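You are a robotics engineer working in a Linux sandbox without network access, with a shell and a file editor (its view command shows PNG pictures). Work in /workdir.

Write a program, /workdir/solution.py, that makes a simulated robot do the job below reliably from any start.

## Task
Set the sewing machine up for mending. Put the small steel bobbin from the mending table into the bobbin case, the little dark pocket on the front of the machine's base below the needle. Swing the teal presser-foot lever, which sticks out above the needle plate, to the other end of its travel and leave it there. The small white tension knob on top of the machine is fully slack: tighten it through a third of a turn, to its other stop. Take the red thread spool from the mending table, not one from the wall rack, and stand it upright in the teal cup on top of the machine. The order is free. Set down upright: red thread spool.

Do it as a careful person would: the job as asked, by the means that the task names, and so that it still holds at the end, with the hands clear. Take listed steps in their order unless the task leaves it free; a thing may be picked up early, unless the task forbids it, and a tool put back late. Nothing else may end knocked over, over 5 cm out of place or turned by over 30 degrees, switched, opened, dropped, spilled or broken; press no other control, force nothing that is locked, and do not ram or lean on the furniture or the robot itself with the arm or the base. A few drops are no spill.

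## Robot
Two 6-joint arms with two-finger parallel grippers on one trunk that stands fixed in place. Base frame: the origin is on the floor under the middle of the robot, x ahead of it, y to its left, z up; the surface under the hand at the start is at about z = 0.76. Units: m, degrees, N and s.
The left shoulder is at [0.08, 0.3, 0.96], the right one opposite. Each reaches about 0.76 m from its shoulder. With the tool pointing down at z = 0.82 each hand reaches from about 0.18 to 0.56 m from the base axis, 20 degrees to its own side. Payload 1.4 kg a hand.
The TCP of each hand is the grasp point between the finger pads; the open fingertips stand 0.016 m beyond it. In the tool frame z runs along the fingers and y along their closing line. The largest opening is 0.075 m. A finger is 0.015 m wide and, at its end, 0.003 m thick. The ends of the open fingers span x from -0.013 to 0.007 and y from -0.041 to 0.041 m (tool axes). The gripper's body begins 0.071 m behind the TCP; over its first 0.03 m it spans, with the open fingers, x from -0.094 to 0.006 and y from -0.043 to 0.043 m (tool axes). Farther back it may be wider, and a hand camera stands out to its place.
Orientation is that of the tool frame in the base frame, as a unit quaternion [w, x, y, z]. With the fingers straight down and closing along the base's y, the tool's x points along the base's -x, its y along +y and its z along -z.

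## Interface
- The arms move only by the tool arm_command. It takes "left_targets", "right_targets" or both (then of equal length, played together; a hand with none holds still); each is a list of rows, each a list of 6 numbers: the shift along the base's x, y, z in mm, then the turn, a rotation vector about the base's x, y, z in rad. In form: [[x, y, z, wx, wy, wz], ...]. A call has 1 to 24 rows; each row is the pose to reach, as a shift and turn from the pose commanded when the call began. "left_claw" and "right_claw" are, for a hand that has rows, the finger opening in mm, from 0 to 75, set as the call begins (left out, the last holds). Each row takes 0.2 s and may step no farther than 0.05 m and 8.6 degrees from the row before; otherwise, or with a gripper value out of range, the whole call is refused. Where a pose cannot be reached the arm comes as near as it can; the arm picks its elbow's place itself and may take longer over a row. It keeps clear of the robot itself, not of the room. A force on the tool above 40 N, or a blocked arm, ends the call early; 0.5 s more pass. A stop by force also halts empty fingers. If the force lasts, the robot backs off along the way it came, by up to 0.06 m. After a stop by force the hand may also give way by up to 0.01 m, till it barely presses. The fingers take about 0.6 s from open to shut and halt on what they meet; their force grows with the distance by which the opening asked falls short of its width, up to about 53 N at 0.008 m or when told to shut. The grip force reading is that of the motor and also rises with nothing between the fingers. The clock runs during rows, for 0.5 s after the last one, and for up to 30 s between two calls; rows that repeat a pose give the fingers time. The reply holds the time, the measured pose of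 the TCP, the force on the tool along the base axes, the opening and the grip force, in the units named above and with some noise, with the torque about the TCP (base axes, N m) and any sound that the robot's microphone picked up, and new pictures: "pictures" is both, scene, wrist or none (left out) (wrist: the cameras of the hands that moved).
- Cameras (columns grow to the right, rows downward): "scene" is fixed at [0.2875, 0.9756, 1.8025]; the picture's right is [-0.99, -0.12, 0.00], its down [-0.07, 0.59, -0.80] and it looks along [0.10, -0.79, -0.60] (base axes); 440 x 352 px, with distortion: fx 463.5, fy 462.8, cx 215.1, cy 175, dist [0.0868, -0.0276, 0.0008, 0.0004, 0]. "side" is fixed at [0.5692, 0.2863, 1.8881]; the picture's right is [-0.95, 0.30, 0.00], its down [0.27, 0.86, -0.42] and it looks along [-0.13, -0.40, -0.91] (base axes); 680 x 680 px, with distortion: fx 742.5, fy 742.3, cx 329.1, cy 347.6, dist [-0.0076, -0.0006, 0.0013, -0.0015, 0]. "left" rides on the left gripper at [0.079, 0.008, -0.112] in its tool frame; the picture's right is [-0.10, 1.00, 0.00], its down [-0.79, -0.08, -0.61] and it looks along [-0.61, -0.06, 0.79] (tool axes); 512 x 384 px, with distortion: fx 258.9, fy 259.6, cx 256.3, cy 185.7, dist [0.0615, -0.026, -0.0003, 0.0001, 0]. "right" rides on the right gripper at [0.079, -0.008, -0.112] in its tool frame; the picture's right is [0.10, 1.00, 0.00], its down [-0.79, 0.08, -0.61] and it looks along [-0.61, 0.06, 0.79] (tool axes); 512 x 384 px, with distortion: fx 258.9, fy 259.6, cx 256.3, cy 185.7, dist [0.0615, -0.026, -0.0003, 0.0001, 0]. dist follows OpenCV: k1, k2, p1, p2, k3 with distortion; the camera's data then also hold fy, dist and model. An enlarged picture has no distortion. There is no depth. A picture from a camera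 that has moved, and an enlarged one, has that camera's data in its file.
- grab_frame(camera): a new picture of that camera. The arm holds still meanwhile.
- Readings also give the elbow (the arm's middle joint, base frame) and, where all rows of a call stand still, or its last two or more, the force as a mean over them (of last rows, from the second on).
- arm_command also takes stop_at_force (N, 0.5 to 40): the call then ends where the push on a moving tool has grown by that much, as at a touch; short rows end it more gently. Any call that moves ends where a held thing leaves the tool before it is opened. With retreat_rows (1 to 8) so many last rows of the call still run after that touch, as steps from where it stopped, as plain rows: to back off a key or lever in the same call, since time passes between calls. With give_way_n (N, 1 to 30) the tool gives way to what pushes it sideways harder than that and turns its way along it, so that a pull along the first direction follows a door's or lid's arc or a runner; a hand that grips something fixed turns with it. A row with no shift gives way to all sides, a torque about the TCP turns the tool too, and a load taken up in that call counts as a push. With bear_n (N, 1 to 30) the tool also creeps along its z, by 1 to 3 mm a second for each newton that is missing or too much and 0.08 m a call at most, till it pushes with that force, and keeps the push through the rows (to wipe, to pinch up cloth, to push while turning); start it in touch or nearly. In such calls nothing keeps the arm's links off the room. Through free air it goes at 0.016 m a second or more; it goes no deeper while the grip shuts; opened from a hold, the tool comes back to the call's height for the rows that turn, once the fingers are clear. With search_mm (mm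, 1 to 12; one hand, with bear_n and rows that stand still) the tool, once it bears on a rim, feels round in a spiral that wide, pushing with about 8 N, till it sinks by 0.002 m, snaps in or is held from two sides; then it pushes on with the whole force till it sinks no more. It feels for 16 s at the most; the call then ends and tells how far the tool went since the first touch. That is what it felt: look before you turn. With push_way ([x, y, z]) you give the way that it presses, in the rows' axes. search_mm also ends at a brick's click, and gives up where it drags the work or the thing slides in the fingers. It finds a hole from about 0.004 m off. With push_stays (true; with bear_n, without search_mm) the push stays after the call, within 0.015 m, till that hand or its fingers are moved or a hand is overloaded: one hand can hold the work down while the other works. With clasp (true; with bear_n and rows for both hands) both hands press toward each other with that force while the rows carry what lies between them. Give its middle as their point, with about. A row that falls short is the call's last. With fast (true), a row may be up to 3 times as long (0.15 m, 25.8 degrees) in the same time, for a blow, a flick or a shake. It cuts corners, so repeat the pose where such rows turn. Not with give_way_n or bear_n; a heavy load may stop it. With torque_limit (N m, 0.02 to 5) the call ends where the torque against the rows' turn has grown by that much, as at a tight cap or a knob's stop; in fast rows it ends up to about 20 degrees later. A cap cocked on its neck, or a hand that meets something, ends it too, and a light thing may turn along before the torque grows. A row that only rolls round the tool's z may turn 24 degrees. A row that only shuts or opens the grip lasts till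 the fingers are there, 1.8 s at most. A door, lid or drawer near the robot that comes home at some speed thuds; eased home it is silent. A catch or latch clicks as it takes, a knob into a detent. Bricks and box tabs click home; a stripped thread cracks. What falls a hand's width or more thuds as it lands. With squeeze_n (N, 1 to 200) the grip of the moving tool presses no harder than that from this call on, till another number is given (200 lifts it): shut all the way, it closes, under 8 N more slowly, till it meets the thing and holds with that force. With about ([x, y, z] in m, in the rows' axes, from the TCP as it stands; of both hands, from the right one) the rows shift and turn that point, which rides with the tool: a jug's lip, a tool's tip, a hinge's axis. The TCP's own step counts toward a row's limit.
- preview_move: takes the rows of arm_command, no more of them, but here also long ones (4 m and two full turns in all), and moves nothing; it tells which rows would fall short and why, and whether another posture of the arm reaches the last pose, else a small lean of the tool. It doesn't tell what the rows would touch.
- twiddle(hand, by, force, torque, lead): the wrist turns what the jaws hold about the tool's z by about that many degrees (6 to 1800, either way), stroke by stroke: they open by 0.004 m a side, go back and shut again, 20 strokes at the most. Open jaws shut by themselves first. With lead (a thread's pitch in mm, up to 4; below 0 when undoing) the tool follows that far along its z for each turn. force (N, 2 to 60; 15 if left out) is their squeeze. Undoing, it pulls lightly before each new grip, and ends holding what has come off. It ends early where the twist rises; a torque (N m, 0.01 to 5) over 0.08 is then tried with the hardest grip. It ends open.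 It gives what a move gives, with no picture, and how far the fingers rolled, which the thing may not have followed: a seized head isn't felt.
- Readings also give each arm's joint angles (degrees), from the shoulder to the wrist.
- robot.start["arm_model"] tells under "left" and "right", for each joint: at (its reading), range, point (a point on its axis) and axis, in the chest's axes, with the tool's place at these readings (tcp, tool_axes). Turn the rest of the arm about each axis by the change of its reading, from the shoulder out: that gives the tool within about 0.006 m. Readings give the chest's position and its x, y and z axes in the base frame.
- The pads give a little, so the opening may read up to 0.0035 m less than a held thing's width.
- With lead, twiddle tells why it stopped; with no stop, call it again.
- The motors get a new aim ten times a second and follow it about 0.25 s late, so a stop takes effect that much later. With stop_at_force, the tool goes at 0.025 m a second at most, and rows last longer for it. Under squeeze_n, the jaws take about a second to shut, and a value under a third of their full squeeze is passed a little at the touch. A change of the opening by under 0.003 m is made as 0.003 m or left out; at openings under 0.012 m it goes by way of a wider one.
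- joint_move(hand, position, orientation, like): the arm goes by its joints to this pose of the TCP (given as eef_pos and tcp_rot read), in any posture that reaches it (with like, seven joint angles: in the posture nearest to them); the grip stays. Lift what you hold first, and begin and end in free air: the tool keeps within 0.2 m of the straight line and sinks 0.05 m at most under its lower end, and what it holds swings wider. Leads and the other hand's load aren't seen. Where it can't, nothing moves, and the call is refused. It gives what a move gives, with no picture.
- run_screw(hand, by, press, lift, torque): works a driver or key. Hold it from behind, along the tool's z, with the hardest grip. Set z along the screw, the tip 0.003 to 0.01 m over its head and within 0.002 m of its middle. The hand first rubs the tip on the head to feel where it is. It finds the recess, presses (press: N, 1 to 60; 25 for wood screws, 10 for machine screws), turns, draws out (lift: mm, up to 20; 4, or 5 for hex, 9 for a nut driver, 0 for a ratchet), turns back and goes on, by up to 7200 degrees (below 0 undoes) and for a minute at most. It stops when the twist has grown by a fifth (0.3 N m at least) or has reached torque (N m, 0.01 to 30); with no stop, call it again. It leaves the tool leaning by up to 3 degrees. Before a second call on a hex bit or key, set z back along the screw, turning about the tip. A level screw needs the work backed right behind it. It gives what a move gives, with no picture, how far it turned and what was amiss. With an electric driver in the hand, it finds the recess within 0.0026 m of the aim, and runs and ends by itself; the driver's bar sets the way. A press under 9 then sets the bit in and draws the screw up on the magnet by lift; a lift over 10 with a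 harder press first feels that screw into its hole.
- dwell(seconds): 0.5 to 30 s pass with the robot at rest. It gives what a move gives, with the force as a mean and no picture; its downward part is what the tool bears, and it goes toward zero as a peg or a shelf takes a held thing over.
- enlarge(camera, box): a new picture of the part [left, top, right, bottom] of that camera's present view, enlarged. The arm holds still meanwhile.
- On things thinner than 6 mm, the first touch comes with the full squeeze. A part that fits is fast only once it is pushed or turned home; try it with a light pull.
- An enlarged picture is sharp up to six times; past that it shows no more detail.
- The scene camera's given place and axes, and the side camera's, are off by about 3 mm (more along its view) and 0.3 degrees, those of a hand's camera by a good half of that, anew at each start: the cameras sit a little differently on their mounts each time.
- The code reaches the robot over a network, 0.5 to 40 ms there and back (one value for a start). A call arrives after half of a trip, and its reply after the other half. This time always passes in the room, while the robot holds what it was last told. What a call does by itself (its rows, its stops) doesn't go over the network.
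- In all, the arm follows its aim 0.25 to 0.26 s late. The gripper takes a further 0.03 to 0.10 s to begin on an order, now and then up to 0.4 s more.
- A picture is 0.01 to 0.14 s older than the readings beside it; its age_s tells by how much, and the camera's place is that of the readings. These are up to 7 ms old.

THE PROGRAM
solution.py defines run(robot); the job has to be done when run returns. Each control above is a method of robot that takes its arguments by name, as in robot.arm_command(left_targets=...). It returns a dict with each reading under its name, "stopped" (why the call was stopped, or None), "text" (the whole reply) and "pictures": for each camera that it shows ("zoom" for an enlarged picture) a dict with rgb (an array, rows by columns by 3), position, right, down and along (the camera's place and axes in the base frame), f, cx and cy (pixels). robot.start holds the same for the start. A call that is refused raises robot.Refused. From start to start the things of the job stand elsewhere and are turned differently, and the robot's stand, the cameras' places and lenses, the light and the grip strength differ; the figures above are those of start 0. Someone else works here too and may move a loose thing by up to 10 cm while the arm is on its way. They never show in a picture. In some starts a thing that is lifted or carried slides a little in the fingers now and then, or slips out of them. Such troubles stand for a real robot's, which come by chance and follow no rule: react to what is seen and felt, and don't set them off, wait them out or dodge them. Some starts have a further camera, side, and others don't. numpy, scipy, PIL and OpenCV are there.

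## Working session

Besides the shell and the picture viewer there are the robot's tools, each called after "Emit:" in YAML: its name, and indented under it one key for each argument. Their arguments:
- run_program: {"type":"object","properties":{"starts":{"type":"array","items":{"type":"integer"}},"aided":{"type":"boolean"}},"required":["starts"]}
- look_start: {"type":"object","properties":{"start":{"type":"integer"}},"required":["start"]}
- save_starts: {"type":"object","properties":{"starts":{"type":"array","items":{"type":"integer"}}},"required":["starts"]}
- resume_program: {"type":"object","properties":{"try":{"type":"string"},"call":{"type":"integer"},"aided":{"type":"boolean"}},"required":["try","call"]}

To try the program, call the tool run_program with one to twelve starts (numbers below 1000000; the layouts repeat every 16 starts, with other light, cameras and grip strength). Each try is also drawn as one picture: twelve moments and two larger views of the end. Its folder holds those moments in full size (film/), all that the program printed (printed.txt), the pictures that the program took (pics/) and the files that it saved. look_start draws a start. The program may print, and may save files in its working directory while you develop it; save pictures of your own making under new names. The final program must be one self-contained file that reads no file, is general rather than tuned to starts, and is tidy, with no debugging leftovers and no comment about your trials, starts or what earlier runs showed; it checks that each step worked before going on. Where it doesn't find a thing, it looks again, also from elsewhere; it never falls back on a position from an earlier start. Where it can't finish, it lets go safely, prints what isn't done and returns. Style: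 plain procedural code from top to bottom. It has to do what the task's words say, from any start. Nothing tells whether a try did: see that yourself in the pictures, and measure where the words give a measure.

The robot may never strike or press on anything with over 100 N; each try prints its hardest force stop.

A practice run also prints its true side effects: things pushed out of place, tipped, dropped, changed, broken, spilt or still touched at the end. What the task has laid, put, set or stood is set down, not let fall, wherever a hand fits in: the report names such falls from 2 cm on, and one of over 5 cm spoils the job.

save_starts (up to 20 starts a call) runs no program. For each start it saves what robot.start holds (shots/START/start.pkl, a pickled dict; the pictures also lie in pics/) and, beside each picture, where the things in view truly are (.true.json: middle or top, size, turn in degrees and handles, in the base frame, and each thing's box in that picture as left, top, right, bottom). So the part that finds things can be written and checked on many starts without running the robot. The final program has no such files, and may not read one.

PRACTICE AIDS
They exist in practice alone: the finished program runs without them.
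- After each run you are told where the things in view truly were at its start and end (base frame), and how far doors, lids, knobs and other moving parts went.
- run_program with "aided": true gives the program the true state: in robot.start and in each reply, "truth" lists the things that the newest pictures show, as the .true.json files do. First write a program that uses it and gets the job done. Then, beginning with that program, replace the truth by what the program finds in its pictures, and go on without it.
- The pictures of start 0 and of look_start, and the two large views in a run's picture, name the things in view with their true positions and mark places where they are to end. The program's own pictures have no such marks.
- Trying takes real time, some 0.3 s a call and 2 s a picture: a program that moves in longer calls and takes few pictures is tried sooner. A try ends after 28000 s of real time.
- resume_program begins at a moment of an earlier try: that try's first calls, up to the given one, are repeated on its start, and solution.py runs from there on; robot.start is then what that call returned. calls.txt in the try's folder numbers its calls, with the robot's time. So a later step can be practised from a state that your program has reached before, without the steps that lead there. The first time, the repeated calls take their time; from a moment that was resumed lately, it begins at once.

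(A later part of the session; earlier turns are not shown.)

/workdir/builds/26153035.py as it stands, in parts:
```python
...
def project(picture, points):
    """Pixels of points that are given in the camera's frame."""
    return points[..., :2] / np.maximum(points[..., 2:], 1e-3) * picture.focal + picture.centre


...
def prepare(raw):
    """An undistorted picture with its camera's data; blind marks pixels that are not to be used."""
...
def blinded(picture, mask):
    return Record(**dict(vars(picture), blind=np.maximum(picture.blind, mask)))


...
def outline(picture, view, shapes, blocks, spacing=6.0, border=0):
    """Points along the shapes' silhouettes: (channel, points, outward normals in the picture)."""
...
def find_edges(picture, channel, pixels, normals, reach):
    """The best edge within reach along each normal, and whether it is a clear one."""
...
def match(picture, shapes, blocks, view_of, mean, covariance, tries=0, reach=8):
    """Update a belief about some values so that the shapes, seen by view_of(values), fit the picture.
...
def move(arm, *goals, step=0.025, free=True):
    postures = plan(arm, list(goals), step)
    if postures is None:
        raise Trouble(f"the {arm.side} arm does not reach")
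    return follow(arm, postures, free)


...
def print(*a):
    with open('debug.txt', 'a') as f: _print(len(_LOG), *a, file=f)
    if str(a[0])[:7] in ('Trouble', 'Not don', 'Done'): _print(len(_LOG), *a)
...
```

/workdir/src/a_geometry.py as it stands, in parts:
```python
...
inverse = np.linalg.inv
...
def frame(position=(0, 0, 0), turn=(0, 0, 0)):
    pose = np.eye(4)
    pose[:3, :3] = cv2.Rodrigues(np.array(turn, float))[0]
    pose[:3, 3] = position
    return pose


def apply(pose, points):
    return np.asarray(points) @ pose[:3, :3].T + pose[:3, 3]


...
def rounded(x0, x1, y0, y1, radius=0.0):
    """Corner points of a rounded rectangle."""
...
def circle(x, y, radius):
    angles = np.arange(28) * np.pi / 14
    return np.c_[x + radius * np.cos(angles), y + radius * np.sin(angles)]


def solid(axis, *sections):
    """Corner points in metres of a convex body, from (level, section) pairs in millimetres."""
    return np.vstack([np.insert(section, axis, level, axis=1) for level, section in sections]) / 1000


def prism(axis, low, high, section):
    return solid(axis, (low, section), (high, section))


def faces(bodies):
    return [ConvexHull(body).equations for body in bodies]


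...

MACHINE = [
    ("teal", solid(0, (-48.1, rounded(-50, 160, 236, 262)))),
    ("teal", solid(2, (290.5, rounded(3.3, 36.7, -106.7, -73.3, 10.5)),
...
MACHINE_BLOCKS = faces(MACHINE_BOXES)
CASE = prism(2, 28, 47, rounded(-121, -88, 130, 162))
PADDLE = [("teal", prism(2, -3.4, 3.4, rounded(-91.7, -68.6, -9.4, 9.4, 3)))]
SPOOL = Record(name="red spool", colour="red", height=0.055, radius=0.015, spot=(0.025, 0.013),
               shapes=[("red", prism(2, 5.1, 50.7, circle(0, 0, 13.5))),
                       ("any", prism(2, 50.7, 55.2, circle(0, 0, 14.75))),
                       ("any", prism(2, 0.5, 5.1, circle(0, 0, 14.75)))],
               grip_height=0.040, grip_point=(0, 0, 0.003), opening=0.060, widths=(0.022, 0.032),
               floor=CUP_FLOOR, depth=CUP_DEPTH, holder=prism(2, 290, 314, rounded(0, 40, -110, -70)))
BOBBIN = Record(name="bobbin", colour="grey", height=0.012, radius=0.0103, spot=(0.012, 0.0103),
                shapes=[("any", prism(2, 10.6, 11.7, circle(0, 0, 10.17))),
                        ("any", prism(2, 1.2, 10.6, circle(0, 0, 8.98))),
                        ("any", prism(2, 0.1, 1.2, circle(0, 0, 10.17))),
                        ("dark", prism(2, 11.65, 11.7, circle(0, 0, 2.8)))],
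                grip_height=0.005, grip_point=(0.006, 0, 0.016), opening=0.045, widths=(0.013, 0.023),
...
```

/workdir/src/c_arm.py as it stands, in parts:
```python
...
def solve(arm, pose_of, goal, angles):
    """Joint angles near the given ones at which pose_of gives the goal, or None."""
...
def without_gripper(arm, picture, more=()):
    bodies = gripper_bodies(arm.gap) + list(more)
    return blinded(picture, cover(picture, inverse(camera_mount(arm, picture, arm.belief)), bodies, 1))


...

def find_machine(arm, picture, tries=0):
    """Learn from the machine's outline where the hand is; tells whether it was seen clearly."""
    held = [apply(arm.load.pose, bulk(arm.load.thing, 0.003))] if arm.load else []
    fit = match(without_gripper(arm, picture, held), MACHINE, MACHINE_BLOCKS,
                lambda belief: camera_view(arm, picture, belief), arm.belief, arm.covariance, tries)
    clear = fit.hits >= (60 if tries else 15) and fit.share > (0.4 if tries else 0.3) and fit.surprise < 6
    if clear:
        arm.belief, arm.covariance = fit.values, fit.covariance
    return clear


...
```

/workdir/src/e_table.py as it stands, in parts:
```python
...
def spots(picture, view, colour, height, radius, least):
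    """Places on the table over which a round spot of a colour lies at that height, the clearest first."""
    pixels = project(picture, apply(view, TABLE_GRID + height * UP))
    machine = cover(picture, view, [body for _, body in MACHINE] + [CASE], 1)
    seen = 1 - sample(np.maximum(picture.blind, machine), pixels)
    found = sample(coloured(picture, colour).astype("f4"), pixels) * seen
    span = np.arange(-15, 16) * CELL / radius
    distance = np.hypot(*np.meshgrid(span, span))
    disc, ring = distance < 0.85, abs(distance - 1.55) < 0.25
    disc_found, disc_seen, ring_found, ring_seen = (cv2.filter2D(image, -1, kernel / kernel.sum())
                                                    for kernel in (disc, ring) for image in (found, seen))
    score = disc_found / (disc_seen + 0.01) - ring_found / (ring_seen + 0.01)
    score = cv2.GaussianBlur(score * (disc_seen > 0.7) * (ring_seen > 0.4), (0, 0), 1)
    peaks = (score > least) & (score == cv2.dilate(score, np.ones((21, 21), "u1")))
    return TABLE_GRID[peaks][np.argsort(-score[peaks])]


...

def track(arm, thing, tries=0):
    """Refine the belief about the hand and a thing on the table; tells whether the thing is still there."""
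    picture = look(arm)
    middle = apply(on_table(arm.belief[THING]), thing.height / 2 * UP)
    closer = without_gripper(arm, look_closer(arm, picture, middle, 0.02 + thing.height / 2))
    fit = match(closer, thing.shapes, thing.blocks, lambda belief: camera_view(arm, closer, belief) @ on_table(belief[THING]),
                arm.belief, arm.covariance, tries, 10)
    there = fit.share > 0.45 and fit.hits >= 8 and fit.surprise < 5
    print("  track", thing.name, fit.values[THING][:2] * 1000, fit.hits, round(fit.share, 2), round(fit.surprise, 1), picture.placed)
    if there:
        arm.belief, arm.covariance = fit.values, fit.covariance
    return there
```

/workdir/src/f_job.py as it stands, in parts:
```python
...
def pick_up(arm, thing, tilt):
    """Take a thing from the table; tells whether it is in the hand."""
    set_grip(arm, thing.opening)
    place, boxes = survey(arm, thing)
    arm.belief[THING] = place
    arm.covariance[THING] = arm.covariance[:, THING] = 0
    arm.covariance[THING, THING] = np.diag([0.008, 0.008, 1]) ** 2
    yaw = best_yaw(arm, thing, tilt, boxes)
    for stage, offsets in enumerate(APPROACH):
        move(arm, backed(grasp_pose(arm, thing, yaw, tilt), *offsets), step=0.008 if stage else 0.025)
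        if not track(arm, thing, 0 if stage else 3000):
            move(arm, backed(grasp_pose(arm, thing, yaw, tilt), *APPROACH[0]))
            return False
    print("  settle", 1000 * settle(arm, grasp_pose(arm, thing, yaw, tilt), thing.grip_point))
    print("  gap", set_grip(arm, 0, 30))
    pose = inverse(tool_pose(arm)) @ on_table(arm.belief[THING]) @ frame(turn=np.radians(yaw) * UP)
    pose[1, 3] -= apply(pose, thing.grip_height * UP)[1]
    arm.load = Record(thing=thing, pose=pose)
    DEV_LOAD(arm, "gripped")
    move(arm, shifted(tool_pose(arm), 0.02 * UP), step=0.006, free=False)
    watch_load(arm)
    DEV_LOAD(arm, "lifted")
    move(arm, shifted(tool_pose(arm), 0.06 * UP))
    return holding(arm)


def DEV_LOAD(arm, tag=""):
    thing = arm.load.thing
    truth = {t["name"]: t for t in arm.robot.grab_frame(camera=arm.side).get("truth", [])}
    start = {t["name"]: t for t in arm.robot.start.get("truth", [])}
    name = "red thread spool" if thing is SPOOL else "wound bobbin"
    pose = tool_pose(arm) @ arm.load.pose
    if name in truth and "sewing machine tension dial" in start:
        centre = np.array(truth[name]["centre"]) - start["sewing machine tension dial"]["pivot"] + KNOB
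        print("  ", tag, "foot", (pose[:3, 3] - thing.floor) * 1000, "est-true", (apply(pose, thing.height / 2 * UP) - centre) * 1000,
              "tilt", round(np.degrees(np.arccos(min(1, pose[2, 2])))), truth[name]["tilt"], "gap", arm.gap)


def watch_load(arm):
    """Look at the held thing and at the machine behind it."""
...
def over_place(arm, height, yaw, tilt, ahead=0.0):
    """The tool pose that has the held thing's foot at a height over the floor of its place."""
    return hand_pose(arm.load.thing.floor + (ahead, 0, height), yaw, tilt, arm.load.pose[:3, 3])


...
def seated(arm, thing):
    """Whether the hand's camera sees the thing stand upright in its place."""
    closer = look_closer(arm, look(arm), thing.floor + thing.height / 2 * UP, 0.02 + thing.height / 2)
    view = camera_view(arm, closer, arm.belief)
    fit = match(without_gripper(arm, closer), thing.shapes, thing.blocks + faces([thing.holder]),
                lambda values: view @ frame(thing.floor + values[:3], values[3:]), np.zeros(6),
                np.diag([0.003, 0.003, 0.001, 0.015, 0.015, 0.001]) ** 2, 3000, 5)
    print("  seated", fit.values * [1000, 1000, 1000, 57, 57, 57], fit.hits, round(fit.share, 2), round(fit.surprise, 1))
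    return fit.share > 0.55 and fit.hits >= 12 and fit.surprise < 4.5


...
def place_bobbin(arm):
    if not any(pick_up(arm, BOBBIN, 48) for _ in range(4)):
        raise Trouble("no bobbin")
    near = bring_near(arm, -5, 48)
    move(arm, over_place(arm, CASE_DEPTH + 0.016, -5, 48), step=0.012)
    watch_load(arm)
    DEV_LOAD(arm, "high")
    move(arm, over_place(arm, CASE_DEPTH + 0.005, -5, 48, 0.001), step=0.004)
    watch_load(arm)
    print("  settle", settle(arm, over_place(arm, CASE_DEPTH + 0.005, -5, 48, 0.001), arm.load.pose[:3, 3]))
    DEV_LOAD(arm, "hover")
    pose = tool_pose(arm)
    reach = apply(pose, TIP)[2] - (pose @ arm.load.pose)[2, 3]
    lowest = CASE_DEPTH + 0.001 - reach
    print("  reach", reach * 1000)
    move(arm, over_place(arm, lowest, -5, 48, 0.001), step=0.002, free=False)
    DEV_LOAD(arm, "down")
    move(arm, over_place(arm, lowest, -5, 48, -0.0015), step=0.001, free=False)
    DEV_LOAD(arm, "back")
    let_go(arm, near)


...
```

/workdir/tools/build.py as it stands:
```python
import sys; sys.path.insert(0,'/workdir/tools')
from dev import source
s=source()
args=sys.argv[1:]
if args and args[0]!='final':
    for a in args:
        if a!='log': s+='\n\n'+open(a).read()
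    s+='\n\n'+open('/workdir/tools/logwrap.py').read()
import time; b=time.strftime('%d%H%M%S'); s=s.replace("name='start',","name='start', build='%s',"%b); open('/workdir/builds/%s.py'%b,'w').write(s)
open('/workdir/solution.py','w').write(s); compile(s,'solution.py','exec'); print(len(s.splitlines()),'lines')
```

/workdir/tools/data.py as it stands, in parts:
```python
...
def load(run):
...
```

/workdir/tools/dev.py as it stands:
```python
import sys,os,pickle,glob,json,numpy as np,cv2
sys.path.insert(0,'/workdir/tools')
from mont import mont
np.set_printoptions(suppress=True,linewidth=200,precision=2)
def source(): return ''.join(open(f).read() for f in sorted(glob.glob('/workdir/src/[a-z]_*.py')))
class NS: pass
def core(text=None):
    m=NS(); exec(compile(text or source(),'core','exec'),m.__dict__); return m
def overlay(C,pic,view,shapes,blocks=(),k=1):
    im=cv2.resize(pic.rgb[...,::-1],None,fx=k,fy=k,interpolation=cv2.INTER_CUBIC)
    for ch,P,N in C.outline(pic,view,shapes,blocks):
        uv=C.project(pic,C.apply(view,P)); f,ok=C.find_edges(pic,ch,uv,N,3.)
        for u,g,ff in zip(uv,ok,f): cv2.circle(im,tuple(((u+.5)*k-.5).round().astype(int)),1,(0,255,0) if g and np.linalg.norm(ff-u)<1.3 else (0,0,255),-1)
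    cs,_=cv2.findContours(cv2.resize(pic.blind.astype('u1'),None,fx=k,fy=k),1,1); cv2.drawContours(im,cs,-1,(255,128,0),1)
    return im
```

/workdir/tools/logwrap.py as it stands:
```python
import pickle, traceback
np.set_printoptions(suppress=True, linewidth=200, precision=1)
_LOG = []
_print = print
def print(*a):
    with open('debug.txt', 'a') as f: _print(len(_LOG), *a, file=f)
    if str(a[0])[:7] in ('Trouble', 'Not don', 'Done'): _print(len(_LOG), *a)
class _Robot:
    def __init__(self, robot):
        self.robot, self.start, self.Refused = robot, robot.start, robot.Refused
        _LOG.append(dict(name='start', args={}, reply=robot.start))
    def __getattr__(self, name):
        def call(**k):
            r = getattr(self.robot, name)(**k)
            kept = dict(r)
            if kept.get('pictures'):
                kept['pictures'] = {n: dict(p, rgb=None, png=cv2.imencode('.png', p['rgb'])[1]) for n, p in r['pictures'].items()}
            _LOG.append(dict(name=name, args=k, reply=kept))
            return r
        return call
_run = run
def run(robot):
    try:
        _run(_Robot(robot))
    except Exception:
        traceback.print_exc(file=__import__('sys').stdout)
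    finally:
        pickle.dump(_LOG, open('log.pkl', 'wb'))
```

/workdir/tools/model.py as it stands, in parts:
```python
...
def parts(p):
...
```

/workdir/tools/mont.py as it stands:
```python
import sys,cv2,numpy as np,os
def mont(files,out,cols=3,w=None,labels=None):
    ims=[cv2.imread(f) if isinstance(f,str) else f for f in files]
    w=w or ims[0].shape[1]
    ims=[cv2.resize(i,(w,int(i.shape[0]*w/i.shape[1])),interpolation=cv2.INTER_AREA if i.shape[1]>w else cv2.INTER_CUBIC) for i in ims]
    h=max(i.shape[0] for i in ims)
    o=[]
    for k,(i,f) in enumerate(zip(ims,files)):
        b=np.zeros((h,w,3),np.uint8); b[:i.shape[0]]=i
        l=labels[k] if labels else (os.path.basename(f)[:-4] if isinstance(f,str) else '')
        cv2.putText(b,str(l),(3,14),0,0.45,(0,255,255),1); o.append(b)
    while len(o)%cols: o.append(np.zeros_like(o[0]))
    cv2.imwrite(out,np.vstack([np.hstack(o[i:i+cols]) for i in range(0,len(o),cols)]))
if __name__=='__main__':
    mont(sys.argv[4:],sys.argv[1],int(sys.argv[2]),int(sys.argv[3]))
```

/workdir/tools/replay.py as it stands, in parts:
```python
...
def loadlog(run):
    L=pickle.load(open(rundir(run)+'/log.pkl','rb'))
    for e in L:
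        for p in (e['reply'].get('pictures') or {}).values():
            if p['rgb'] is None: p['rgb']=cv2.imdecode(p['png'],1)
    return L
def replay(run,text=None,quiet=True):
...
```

```bash
kill -- -$(cat /tmp/bash_jobs.1000/d7ecc821f8c1/pid); sleep 3; cd /workdir/tools; cat > t27.py <<'E'
from replay import *
run=sys.argv[1]; D=[]
C,L,M=replay(run)
for m in M:
    kind=None
    if m.shapes is C.BOBBIN.shapes: kind=m.who
    elif m.shapes is C.SPOOL.shapes: kind='s_'+m.who
    elif m.who=='find_machine':
        c=C.apply(m.view,C.CASE_FLOOR); u=C.project(m.picture,c)
        if 0<c[2]<0.3 and (u>20).all() and u[0]<490 and u[1]<360: kind='case'
    if kind and L[m.call]['reply'].get('pictures'):
        raw=list(L[m.call]['reply']['pictures'].values())[0]
        T={t['name']:t for t in L[m.call]['reply'].get('truth',[])}
        O=np.array({t['name']:t for t in L[0]['reply']['truth']}['sewing machine tension dial']['pivot'])-C.KNOB
        D.append(dict(run=run,call=m.call,kind=kind,raw={k:v for k,v in raw.items() if k!='rgb'},blind=cv2.imencode('.png',m.picture.blind.astype('u1'))[1],view=m.view,view0=m.view0,truth=T,O=O,share=m.fit.share,hits=m.fit.hits))
pickle.dump(D,open('../tmp/D_%s.pkl'%run,'wb'))
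E
cat > dd.py <<'E'
from dev import *
def data(pat='*'): return [d for f in sorted(glob.glob('/workdir/tmp/D_%s.pkl'%pat)) for d in pickle.load(open(f,'rb'))]
def picture(C,d,blind=True):
    p=C.prepare(dict(d['raw'],rgb=cv2.imdecode(d['raw']['png'],1)))
    return C.blinded(p,cv2.imdecode(d['blind'],0).astype('f4')) if blind else p
E
time (for r in 012_start13 013_start5 013_start8 014_start0 014_start1 014_start2 014_start6 014_start7; do timeout 100 python3 t27.py $r; done); ls -la ../tmp/D_*
```

```text
-rw-r--r-- 1 agent agent  6964853 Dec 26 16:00 ../tmp/D_012_start13.pkl
-rw-r--r-- 1 agent agent  8849848 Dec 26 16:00 ../tmp/D_013_start5.pkl
-rw-r--r-- 1 agent agent  5495279 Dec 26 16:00 ../tmp/D_013_start8.pkl
-rw-r--r-- 1 agent agent  6970254 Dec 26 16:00 ../tmp/D_014_start0.pkl
-rw-r--r-- 1 agent agent 15568544 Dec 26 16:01 ../tmp/D_014_start1.pkl
-rw-r--r-- 1 agent agent  6349791 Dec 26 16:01 ../tmp/D_014_start2.pkl
-rw-r--r-- 1 agent agent  7642125 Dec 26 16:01 ../tmp/D_014_start6.pkl
-rw-r--r-- 1 agent agent  5703454 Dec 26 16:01 ../tmp/D_014_start7.pkl
real	1m49.116s
user	1m52.129s
sys	0m4.265s
```

```bash
cd /workdir/tools; cat > t28.py <<'E'
from dd import *
C=core(); D=data()
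import collections; print(collections.Counter(d['kind'] for d in D))
def case(p): return [("any",C.solid(2,(p[0],C.rounded(-105-p[1],-105+p[1],146-p[1],146+p[1],p[2])))),("any",C.solid(2,(p[0],C.rounded(-105-p[3],-105+p[3],146-p[3],146+p[3],p[4])))),("any",C.prism(2,p[5],p[0],C.rounded(-105-p[1],-105+p[1],146-p[1],146+p[1],p[2])))]
p=np.array([47,15.5,7,14,6,30.])
ims=[]
for run in ('014_start1','014_start7','013_start5'):
  for d in [d for d in D if d['kind']=='case' and d['run']==run and d['raw']['f']>400][-4:]:
    ims.append(overlay(C,picture(C,d),d['view'],case(p))[::-1,::-1].copy())
mont(ims,'../tmp/m.png',4,470)
E
timeout 100 python3 t28.py
```

```text
Counter({'case': 113, 'track': 42, 'find_load': 30, 's_track': 29, 'fit_within': 27, 's_fit_within': 25, 's_find_load': 15, 'search_picture': 14, 's_search_picture': 12, 's_seated': 5, 'seated': 5})
```

View /workdir/tmp/m.png

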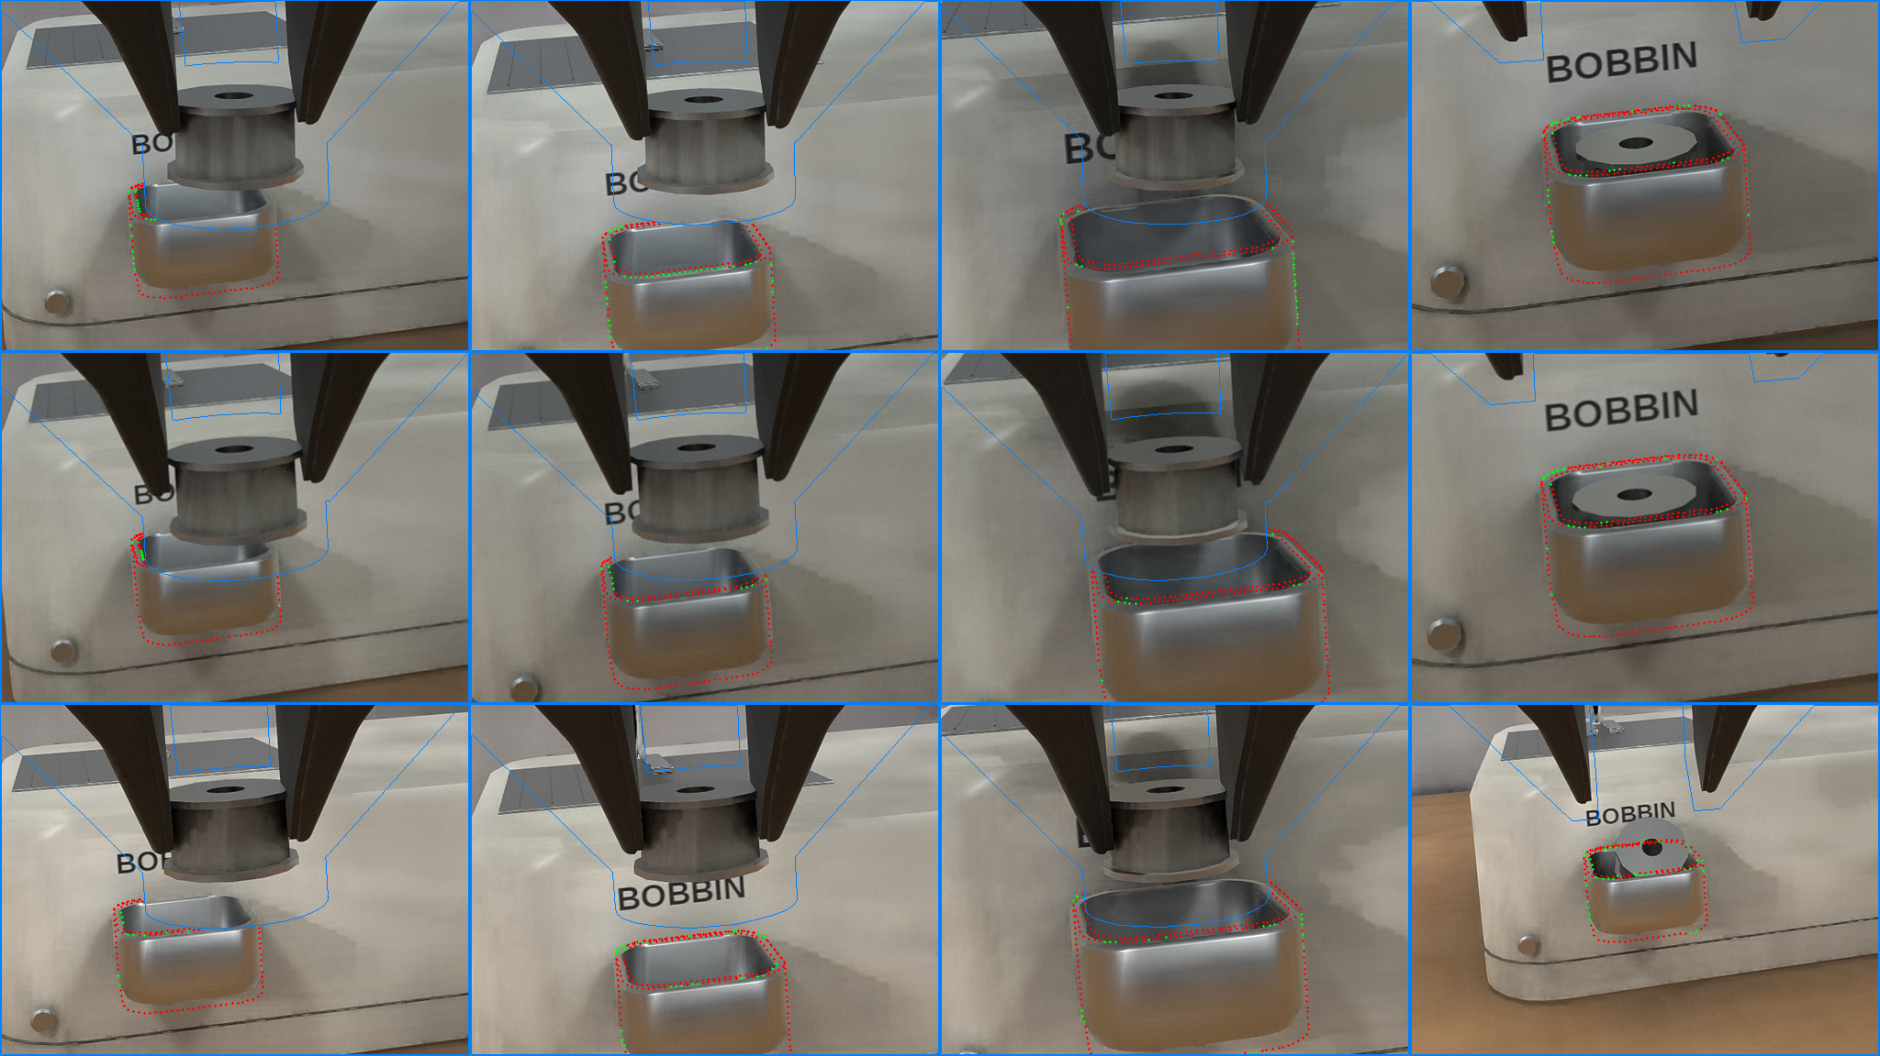

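```bash
cd /workdir/tools; cat > fitdims.py <<'E'
from dd import *
def fit_dims(C,items,make,p,pprior,oprior,blocks_of=lambda sh:[],reaches=(6,4,3,3)):
    n=len(p); off=np.zeros((len(items),6)); p0=p.copy()
    for reach in reaches:
        H=np.diag(np.array(pprior,float)**2); g=-np.array(pprior)**2*(p-p0); parts=[]; hit={}
        for i,(pic,v) in enumerate(items):
            sh=make(p); bl=blocks_of(sh); v=v@C.frame(off[i,:3]/1000,off[i,3:]/100); rows=[];rhs=[]
            for k,s in enumerate(sh):
                for ch,Q,Nn in C.outline(pic,v,[s],bl):
                    uv=C.project(pic,C.apply(v,Q)); f,ok=C.find_edges(pic,ch,uv,Nn,reach); r=((f-uv)*Nn).sum(1); w=ok/(1+(3*r/reach)**2)
                    hit.setdefault(k,[]).append((ok&(abs(r)<1.5)).mean())
                    J=np.zeros((len(Q),n+6)); B=s[1]; near=np.argmin(np.linalg.norm(Q[:,None]-B,axis=2),1); W=np.linalg.pinv(np.c_[B,np.ones(len(B))])
                    for a in range(n):
                        dd=(make(p+np.eye(n)[a]*.01)[k][1]-B); dQ=dd[near]
                        J[:,a]=((C.project(pic,C.apply(v,Q+dQ))-uv)*Nn).sum(1)/.01
                    for a in range(6):
                        e=np.eye(6)[a]*.01; J[:,n+a]=((C.project(pic,C.apply(v@C.frame(e[:3]/1000,e[3:]/100),Q))-uv)*Nn).sum(1)/.01
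                    rows.append(J*w[:,None]); rhs.append(r*w)
            if not rows: parts.append(None); continue
            J=np.vstack(rows); r=np.concatenate(rhs); A=J[:,:n]; B=J[:,n:]; O=np.diag(np.array(oprior,float)**2)
            Bi=np.linalg.inv(B.T@B+O); gb=B.T@r-O@off[i]; H+=A.T@A-A.T@B@Bi@B.T@A; g+=A.T@r-A.T@B@Bi@gb; parts.append((Bi,gb,B.T@A))
        x=np.linalg.solve(H,g); p=p+x
        for i,q in enumerate(parts):
            if q: off[i]+=q[0]@(q[1]-q[2]@x)
    print({k:round(np.mean(v),2) for k,v in hit.items()})
    return p,off
E
cat > t29.py <<'E'
from fitdims import *
C=core(); D=[d for d in data() if d['kind']=='case' and d['raw']['f']>400 and d['share']>.3 and d['hits']>25]
def case(p): return [("dark",C.solid(2,(p[0],C.rounded(-p[1]+p[8],p[1]+p[8],-p[2]+p[9],p[2]+p[9],p[3])))),("any",C.prism(2,p[4],p[0]-.3,C.rounded(-p[5]+p[8],p[5]+p[8],-p[6]+p[9],p[6]+p[9],p[7])))]
p=np.array([46,13.7,13.7,6,32,15.5,15.5,7,0,0.])
items=[(picture(C,d),d['view']@C.frame((-.105,.146,0))) for d in D]; print(len(items))
p,off=fit_dims(C,items,case,p,[1]*10,[3,3,3,30,30,30],reaches=(8,6,4,3,3))
print(p); print(off[:,:3].mean(0),off[:,:3].std(0))
ims=[overlay(C,pic,v@C.frame(o[:3]/1000,o[3:]/100),case(p))[::-1,::-1].copy() for (pic,v),o in list(zip(items,off))[2::5]]
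mont(ims[:8],'../tmp/m.png',4,470)
E
timeout 300 python3 t29.py
```

```text
18
{0: np.float64(0.53), 1: np.float64(0.6)}
[45.91 13.56 14.19  7.5  32.28 16.52 15.64  9.04 -0.05 -0.13]
[-0. -0.  0.] [0.1  0.14 0.11]
```

View /workdir/tmp/m.png

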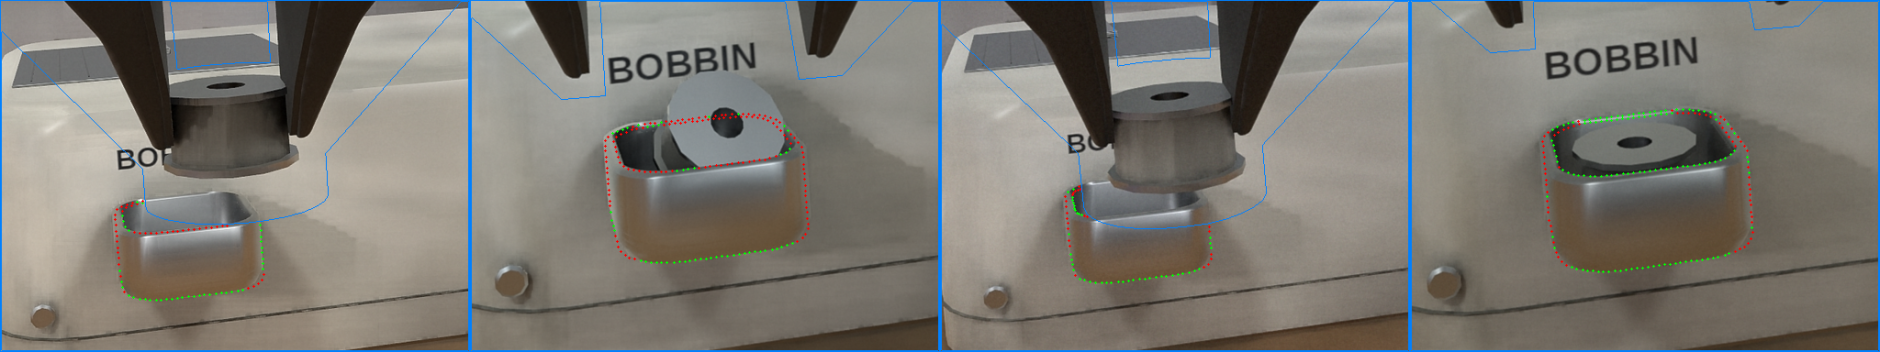

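```bash
cd /workdir; python3 - <<'E'
p='src/a_geometry.py'; s=open(p).read()
s=s.replace('''MACHINE = [
''','''CASE = prism(2, 32.3, 45.6, rounded(-121.3, -88.7, 130.3, 161.6, 8.5))
MACHINE = [
    ("any", CASE),
    ("dark", solid(2, (45.9, rounded(-118.7, -91.3, 131.8, 160.1, 7.5)))),
''')
s=s.replace('''CASE = prism(2, 28, 47, rounded(-121, -88, 130, 162))
''','')
s=s.replace('''                shapes=[("any", prism(2, 10.6, 11.7, circle(0, 0, 10.17))),
''','''                shapes=[("any", prism(2, 11.65, 11.7, circle(0, 0, 10.17))),
                        ("any", prism(2, 10.6, 11.7, circle(0, 0, 10.17))),
''')
open(p,'w').write(s)
p='src/e_table.py'; s=open(p).read()
s=s.replace("[body for _, body in MACHINE] + [CASE]","[body for _, body in MACHINE]")
open(p,'w').write(s)
E
cd tools; cat > t30.py <<'E'
from dd import *
C=core(); D=data(); B=C.BOBBIN
old=[s for i,s in enumerate(B.shapes) if i!=0]
for d in D:
    if d['kind']!='track': continue
    pic=picture(C,d); out=[]
    for sh,tries in ((old,0),(B.shapes,0),(B.shapes,2000)):
        f=C.match(pic,sh,B.blocks,lambda x:d['view0']@C.frame(x),np.zeros(3),np.diag([.002,.002,.001])**2,tries,10 if not tries else 5)
        out.append('%s %.2f'%((f.values*1000).round(1),f.share))
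    print(d['run'][4:],d['call'],'%.2f'%d['share'],' | '.join(out))
E
timeout 300 python3 t30.py
```

```text
start13 74 0.66 [ 0.1 -0.1  0.4] 0.74 | [-0.1 -0.   0.5] 0.81 | [-0.1 -0.   0.5] 0.81
start13 77 0.68 [ 0.  -0.   0.6] 0.78 | [-0.2  0.1  0.7] 0.81 | [-0.2  0.1  0.7] 0.82
start13 80 0.53 [0.4 0.2 0.1] 0.91 | [0.4 0.2 0.1] 0.93 | [0.4 0.2 0.1] 0.93
start5 144 0.66 [ 0.2 -0.8 -0. ] 0.79 | [ 0.2 -0.8 -0. ] 0.84 | [ 0.2 -0.8 -0. ] 0.84
start5 147 0.69 [ 1.3 -0.3 -0.2] 0.86 | [ 1.3 -0.3 -0.2] 0.90 | [ 1.3 -0.4 -0.2] 0.91
start5 150 0.62 [ 1.5 -1.  -0.4] 0.99 | [ 1.6 -1.  -0.4] 0.99 | [ 1.6 -1.  -0.4] 0.99
start8 131 0.66 [ 0.4 -1.5  0. ] 0.84 | [ 0.4 -1.5  0. ] 0.89 | [ 0.4 -1.5 -0. ] 0.88
start8 134 0.64 [ 1.2 -0.6 -0.1] 0.88 | [ 1.2 -0.6 -0.1] 0.93 | [ 1.2 -0.6 -0.1] 0.91
start8 137 0.58 [ 1.1 -1.5 -0.3] 0.99 | [ 1.2 -1.6 -0.3] 0.99 | [ 1.2 -1.6 -0.3] 0.99
start0 141 0.80 [ 1.2  0.2 -0.6] 0.49 | [ 1.2  0.4 -0.5] 0.38 | [ 1.3  0.1 -1.8] 0.86
start0 144 0.73 [ 0.2  0.4 -0.2] 0.66 | [ 0.2 -0.3 -0.4] 0.75 | [ 0.9 -0.5 -0.6] 0.73
start0 147 0.90 [ 0.5 -3.8 -0.9] 1.00 | [ 0.5 -3.9 -0.9] 0.99 | [ 0.5 -3.7 -0.9] 0.99
start1 128 0.61 [-1.  -1.2 -0.3] 0.55 | [-1.7 -0.7 -0.1] 0.83 | [-1.7 -0.7 -0.1] 0.83
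start1 131 0.54 [ 0.2 -0.7  0.1] 0.53 | [-0.4 -0.2 -0.6] 0.89 | [-0.5 -0.1 -0.5] 0.88
start1 134 0.22 [-0.  -1.2 -0.5] 0.53 | [-0.1 -1.2 -0.5] 0.41 | [-0.3 -1.  -1.4] 0.99
start1 144 0.60 [-1.2 -1.1 -0.4] 0.64 | [-1.6 -0.9 -0.2] 0.81 | [-1.7 -0.9 -0.2] 0.81
start1 147 0.54 [-0.1 -0.6 -0.6] 0.84 | [-0.2 -0.6 -0.6] 0.89 | [-0.2 -0.5 -0.6] 0.88
start1 150 0.31 [ 0.5 -1.1 -0.6] 0.56 | [ 0.5 -1.1 -0.6] 0.43 | [ 0.3 -1.  -1.5] 0.98
start1 160 0.61 [-0.6 -1.3  0.1] 0.57 | [-1.4 -0.6 -0.2] 0.82 | [-1.4 -0.6 -0.2] 0.82
start1 163 0.55 [-0.3 -0.9 -0.6] 0.83 | [-0.4 -0.8 -0.6] 0.88 | [-0.4 -0.8 -0.6] 0.87
start1 166 0.30 [ 0.5 -1.  -0.5] 0.54 | [ 0.4 -0.9 -0.5] 0.40 | [ 0.4 -0.9 -1.5] 0.99
start1 176 0.60 [-0.9 -0.8 -0.2] 0.43 | [-1.5 -1.2 -0.3] 0.83 | [-1.5 -1.2 -0.3] 0.81
start1 179 0.52 [ 0.8 -0.8  0. ] 0.51 | [-0.  -0.1 -0.6] 0.84 | [-0.  -0.1 -0.6] 0.84
start1 182 0.30 [ 0.5 -1.1 -0.4] 0.53 | [ 0.5 -1.1 -0.4] 0.40 | [ 0.4 -1.  -1.4] 0.99
start1 194 0.61 [-1.4 -1.  -0.3] 0.77 | [-1.6 -0.8 -0.2] 0.82 | [-1.6 -0.8 -0.2] 0.82
start1 197 0.56 [ 0.3 -0.7 -0.7] 0.81 | [ 0.  -0.5 -0.6] 0.85 | [ 0.  -0.5 -0.6] 0.85
start1 200 0.31 [ 0.2 -1.5 -0.5] 0.54 | [ 0.1 -1.4 -0.4] 0.42 | [ 0.2 -1.5 -1.5] 0.98
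start1 210 0.60 [-1.2 -1.  -0.4] 0.77 | [-1.4 -0.9 -0.3] 0.83 | [-1.4 -0.9 -0.3] 0.82
start1 213 0.54 [ 0.5 -1.   0.1] 0.53 | [-0.3 -0.3 -0.6] 0.88 | [-0.4 -0.3 -0.5] 0.87
start1 216 0.31 [ 0.1 -1.6 -0.5] 0.53 | [ 0.  -1.5 -0.5] 0.43 | [-0.  -1.4 -1.5] 0.98
start1 226 0.75 [-1.2 -1.1 -0.5] 0.77 | [-1.4 -1.  -0.4] 0.83 | [-1.4 -1.  -0.3] 0.82
start1 229 0.79 [-0.  -1.  -0.2] 0.75 | [-0.1 -1.  -0.2] 0.83 | [-0.  -1.  -0.2] 0.82
start1 232 0.48 [ 1.  -1.2 -0.2] 0.54 | [ 1.6 -1.7 -1.4] 0.98 | [ 1.6 -1.7 -1.4] 0.98
start2 127 0.74 [ 0.3 -0.7 -0.1] 0.73 | [ 0.3 -0.6 -0.1] 0.81 | [ 0.3 -0.6 -0.1] 0.81
start2 130 0.91 [ 1.3 -0.9 -0.2] 0.88 | [ 1.4 -0.9 -0.3] 0.93 | [ 1.4 -0.9 -0.3] 0.93
start2 133 0.97 [ 1.1 -2.2 -0.5] 0.97 | [ 1.2 -2.2 -0.5] 0.97 | [ 1.2 -2.2 -0.5] 0.97
start6 155 0.59 [ 0.3 -0.2 -0.3] 0.77 | [ 0.2 -0.2 -0.3] 0.84 | [ 0.2 -0.2 -0.3] 0.84
start6 158 0.84 [ 0.2 -0.9 -0.2] 0.87 | [ 0.1 -0.8 -0.2] 0.89 | [ 0.1 -0.8 -0.2] 0.89
start6 161 0.98 [ 1.4  0.  -0.4] 0.99 | [ 1.4  0.  -0.4] 0.99 | [ 1.4  0.  -0.4] 0.99
start7 129 0.73 [ 0.4 -1.2 -0.5] 0.72 | [ 0.4 -1.4 -0.6] 0.80 | [ 0.4 -1.4 -0.6] 0.80
start7 132 0.70 [ 1.3 -0.6 -0.5] 0.79 | [ 1.5 -1.1 -0.6] 0.84 | [ 1.5 -1.1 -0.6] 0.84
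start7 135 0.91 [ 0.5 -3.6 -0.3] 0.99 | [ 0.5 -3.6 -0.4] 0.99 | [ 0.5 -3.6 -0.4] 0.99
```

```bash
cd /workdir/tools; cat > t31.py <<'E'
from dd import *
C=core(); D=data(); B=C.BOBBIN; E=[]
case={(d['run'],d['call']):d for d in D if d['kind']=='case'}; seen=set()
for d in D:
    k=(d['run'],d['call'])
    if d['kind'] not in('find_load','fit_within') or k in seen or k not in case: continue
    seen.add(k); pic=picture(C,d,False); c=case[k]
    f=C.match(pic,B.shapes,B.blocks,lambda x:d['view0']@C.frame(x[:3],x[3:]),np.zeros(6),np.diag([.002,.001,.002,.02,.03,.001])**2,3000,5)
    v=d['view0']@C.frame(f.values[:3],f.values[3:])
    t=d['truth'].get('wound bobbin')
    if t is None: continue
    P=C.inverse(c['view'])@v; e=(C.apply(P,[0,0,.00585])-(np.array(t['centre'])-d['O']))*1000; E.append(e)
    print(d['run'][4:],d['call'],'%.2f'%f.share,e.round(1),'tilt',np.degrees(P[:2,2]).round(0),t['tilt'])
print(np.mean(E,0),np.std(E,0))
for d in D:
    if d['kind']=='seated':
        pic=picture(C,d)
        for sh in (B.shapes,[B.shapes[0],B.shapes[-1]]):
            f=C.match(pic,sh,[],lambda x:d['view0']@C.frame(x[:3],x[3:]),np.zeros(6),np.diag([.003,.003,.001,.015,.015,.001])**2,3000,5)
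            print(d['run'],(f.values*[1000,1000,1000,57,57,57]).round(1),f.hits,round(f.share,2),end=' | ')
        print(np.round((np.array(d['truth']['wound bobbin']['centre'])-d['O']-C.CASE_FLOOR)*1000),d['truth']['wound bobbin']['tilt'])
E
timeout 300 python3 t31.py
```

```text
start13 94 0.82 [1.2 0.1 0. ] tilt [-0.  0.] 0
start13 98 0.82 [ 1.4  0.6 -0.4] tilt [ 0. -0.] 0
start13 106 0.88 [ 0.6 -0.  -0.2] tilt [-0. -0.] 0
start5 166 0.84 [-1.1 -0.1  0. ] tilt [-0.  1.] 1
start5 170 0.67 [-2.4  0.7  0.3] tilt [-1.  0.] 1
start5 178 0.80 [0.1 0.7 0. ] tilt [-0. -0.] 0
start8 153 0.70 [-0.8  0.3 -1.6] tilt [10. -1.] 0
start8 157 0.62 [-0.2  0.6 -2.2] tilt [ 9. -1.] 0
start8 165 0.70 [ 0.2  0.1 -1.2] tilt [ 9. -1.] 1
start0 158 0.69 [-7.8  1.1  0.7] tilt [0. 2.] 2
start0 162 0.82 [-1.7  0.4  0.1] tilt [-1.  2.] 3
start0 170 0.78 [0.5 0.3 0.5] tilt [0. 2.] 2
start1 242 0.85 [-0.5 -0.5 -0. ] tilt [ 0. -2.] 3
start1 246 0.79 [ 0.3  0.3 -0.1] tilt [ 1. -3.] 3
start1 254 0.89 [ 0.3 -0.1  0. ] tilt [ 0. -3.] 3
start2 146 0.84 [-2.6 -0.   0.5] tilt [2. 0.] 2
start2 150 0.73 [-1.3  0.4  0.1] tilt [1. 1.] 1
start2 158 0.85 [ 0.2  0.5 -0.4] tilt [1. 1.] 2
start6 177 0.80 [ 0.7  0.3 -0.3] tilt [-1.  2.] 2
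start6 181 0.81 [-0.1  0.1 -0.4] tilt [-1.  1.] 2
start6 189 0.83 [ 0.4  0.4 -0. ] tilt [-1.  2.] 2
start7 149 0.91 [ 0.1 -0.8 -0.7] tilt [-0. -1.] 1
start7 153 0.89 [ 0.6 -0.6 -0.4] tilt [ 0. -1.] 1
start7 161 0.94 [0.8 0.3 0.6] tilt [-0. -1.] 0
[-0.46  0.21 -0.22] [1.84 0.43 0.66]
014_start0 [-0.5  5.1 -0.1 -0.2 -0.3 -0. ] 47 0.21 | 014_start0 [-0.8  4.1 -0.4 -0.2 -0.1 -0. ] 23 0.36 | [ 3. -3. 11.] 48
014_start1 [ 1.3  0.6  0.1  0.1 -0.3 -0. ] 113 0.49 | 014_start1 [ 0.9  0.7  0.3  0.  -0.2 -0. ] 61 0.94 | [1. 1. 6.] 0
014_start2 [ 3.  -4.7  1.5 -0.1 -0.2 -0. ] 40 0.18 | 014_start2 [-1.3  3.7 -0.5 -0.1  0.   0. ] 24 0.36 | [ 3. -3. 11.] 46
014_start6 [ 2.2  1.9  0.4  0.  -0.2  0. ] 116 0.49 | 014_start6 [ 1.8  2.   0.5 -0.  -0.1  0. ] 59 0.89 | [2. 2. 6.] 0
014_start7 [ 0.6  0.9  0.2  0.  -0.3  0. ] 125 0.53 | 014_start7 [ 0.4  0.9  0.2  0.  -0.2  0. ] 66 1.0 | [1. 1. 6.] 0
```

```bash
cd /workdir; python3 - <<'E'
p='src/e_table.py'; s=open(p).read()
s=s.replace("def track(arm, thing, tries=0):","def track(arm, thing):").replace("arm.belief, arm.covariance, tries, 10)","arm.belief, arm.covariance, 3000, 5)")
open(p,'w').write(s)
p='src/f_job.py'; s=open(p).read()
s=s.replace("track(arm, thing, 0 if stage else 3000)","track(arm, thing)")
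s=s.replace('''    fit = match(without_gripper(arm, closer), thing.shapes, thing.blocks + faces([thing.holder]),
''','''    shapes, blocks = (thing.shapes[:2], thing.blocks + faces([thing.holder])) if thing is SPOOL else (thing.shapes[::4], [])
    fit = match(without_gripper(arm, closer), shapes, blocks,
''')
s=s.replace("-5, 48, 0.001)","-5, 48)")
s=s.replace('''    move(arm, over_place(arm, lowest, -5, 48, -0.0015), step=0.001, free=False)
    DEV_LOAD(arm, "back")
''','''    watch_load(arm)
''')
open(p,'w').write(s)
E
python3 tools/build.py log
```

```text
1126 lines
```

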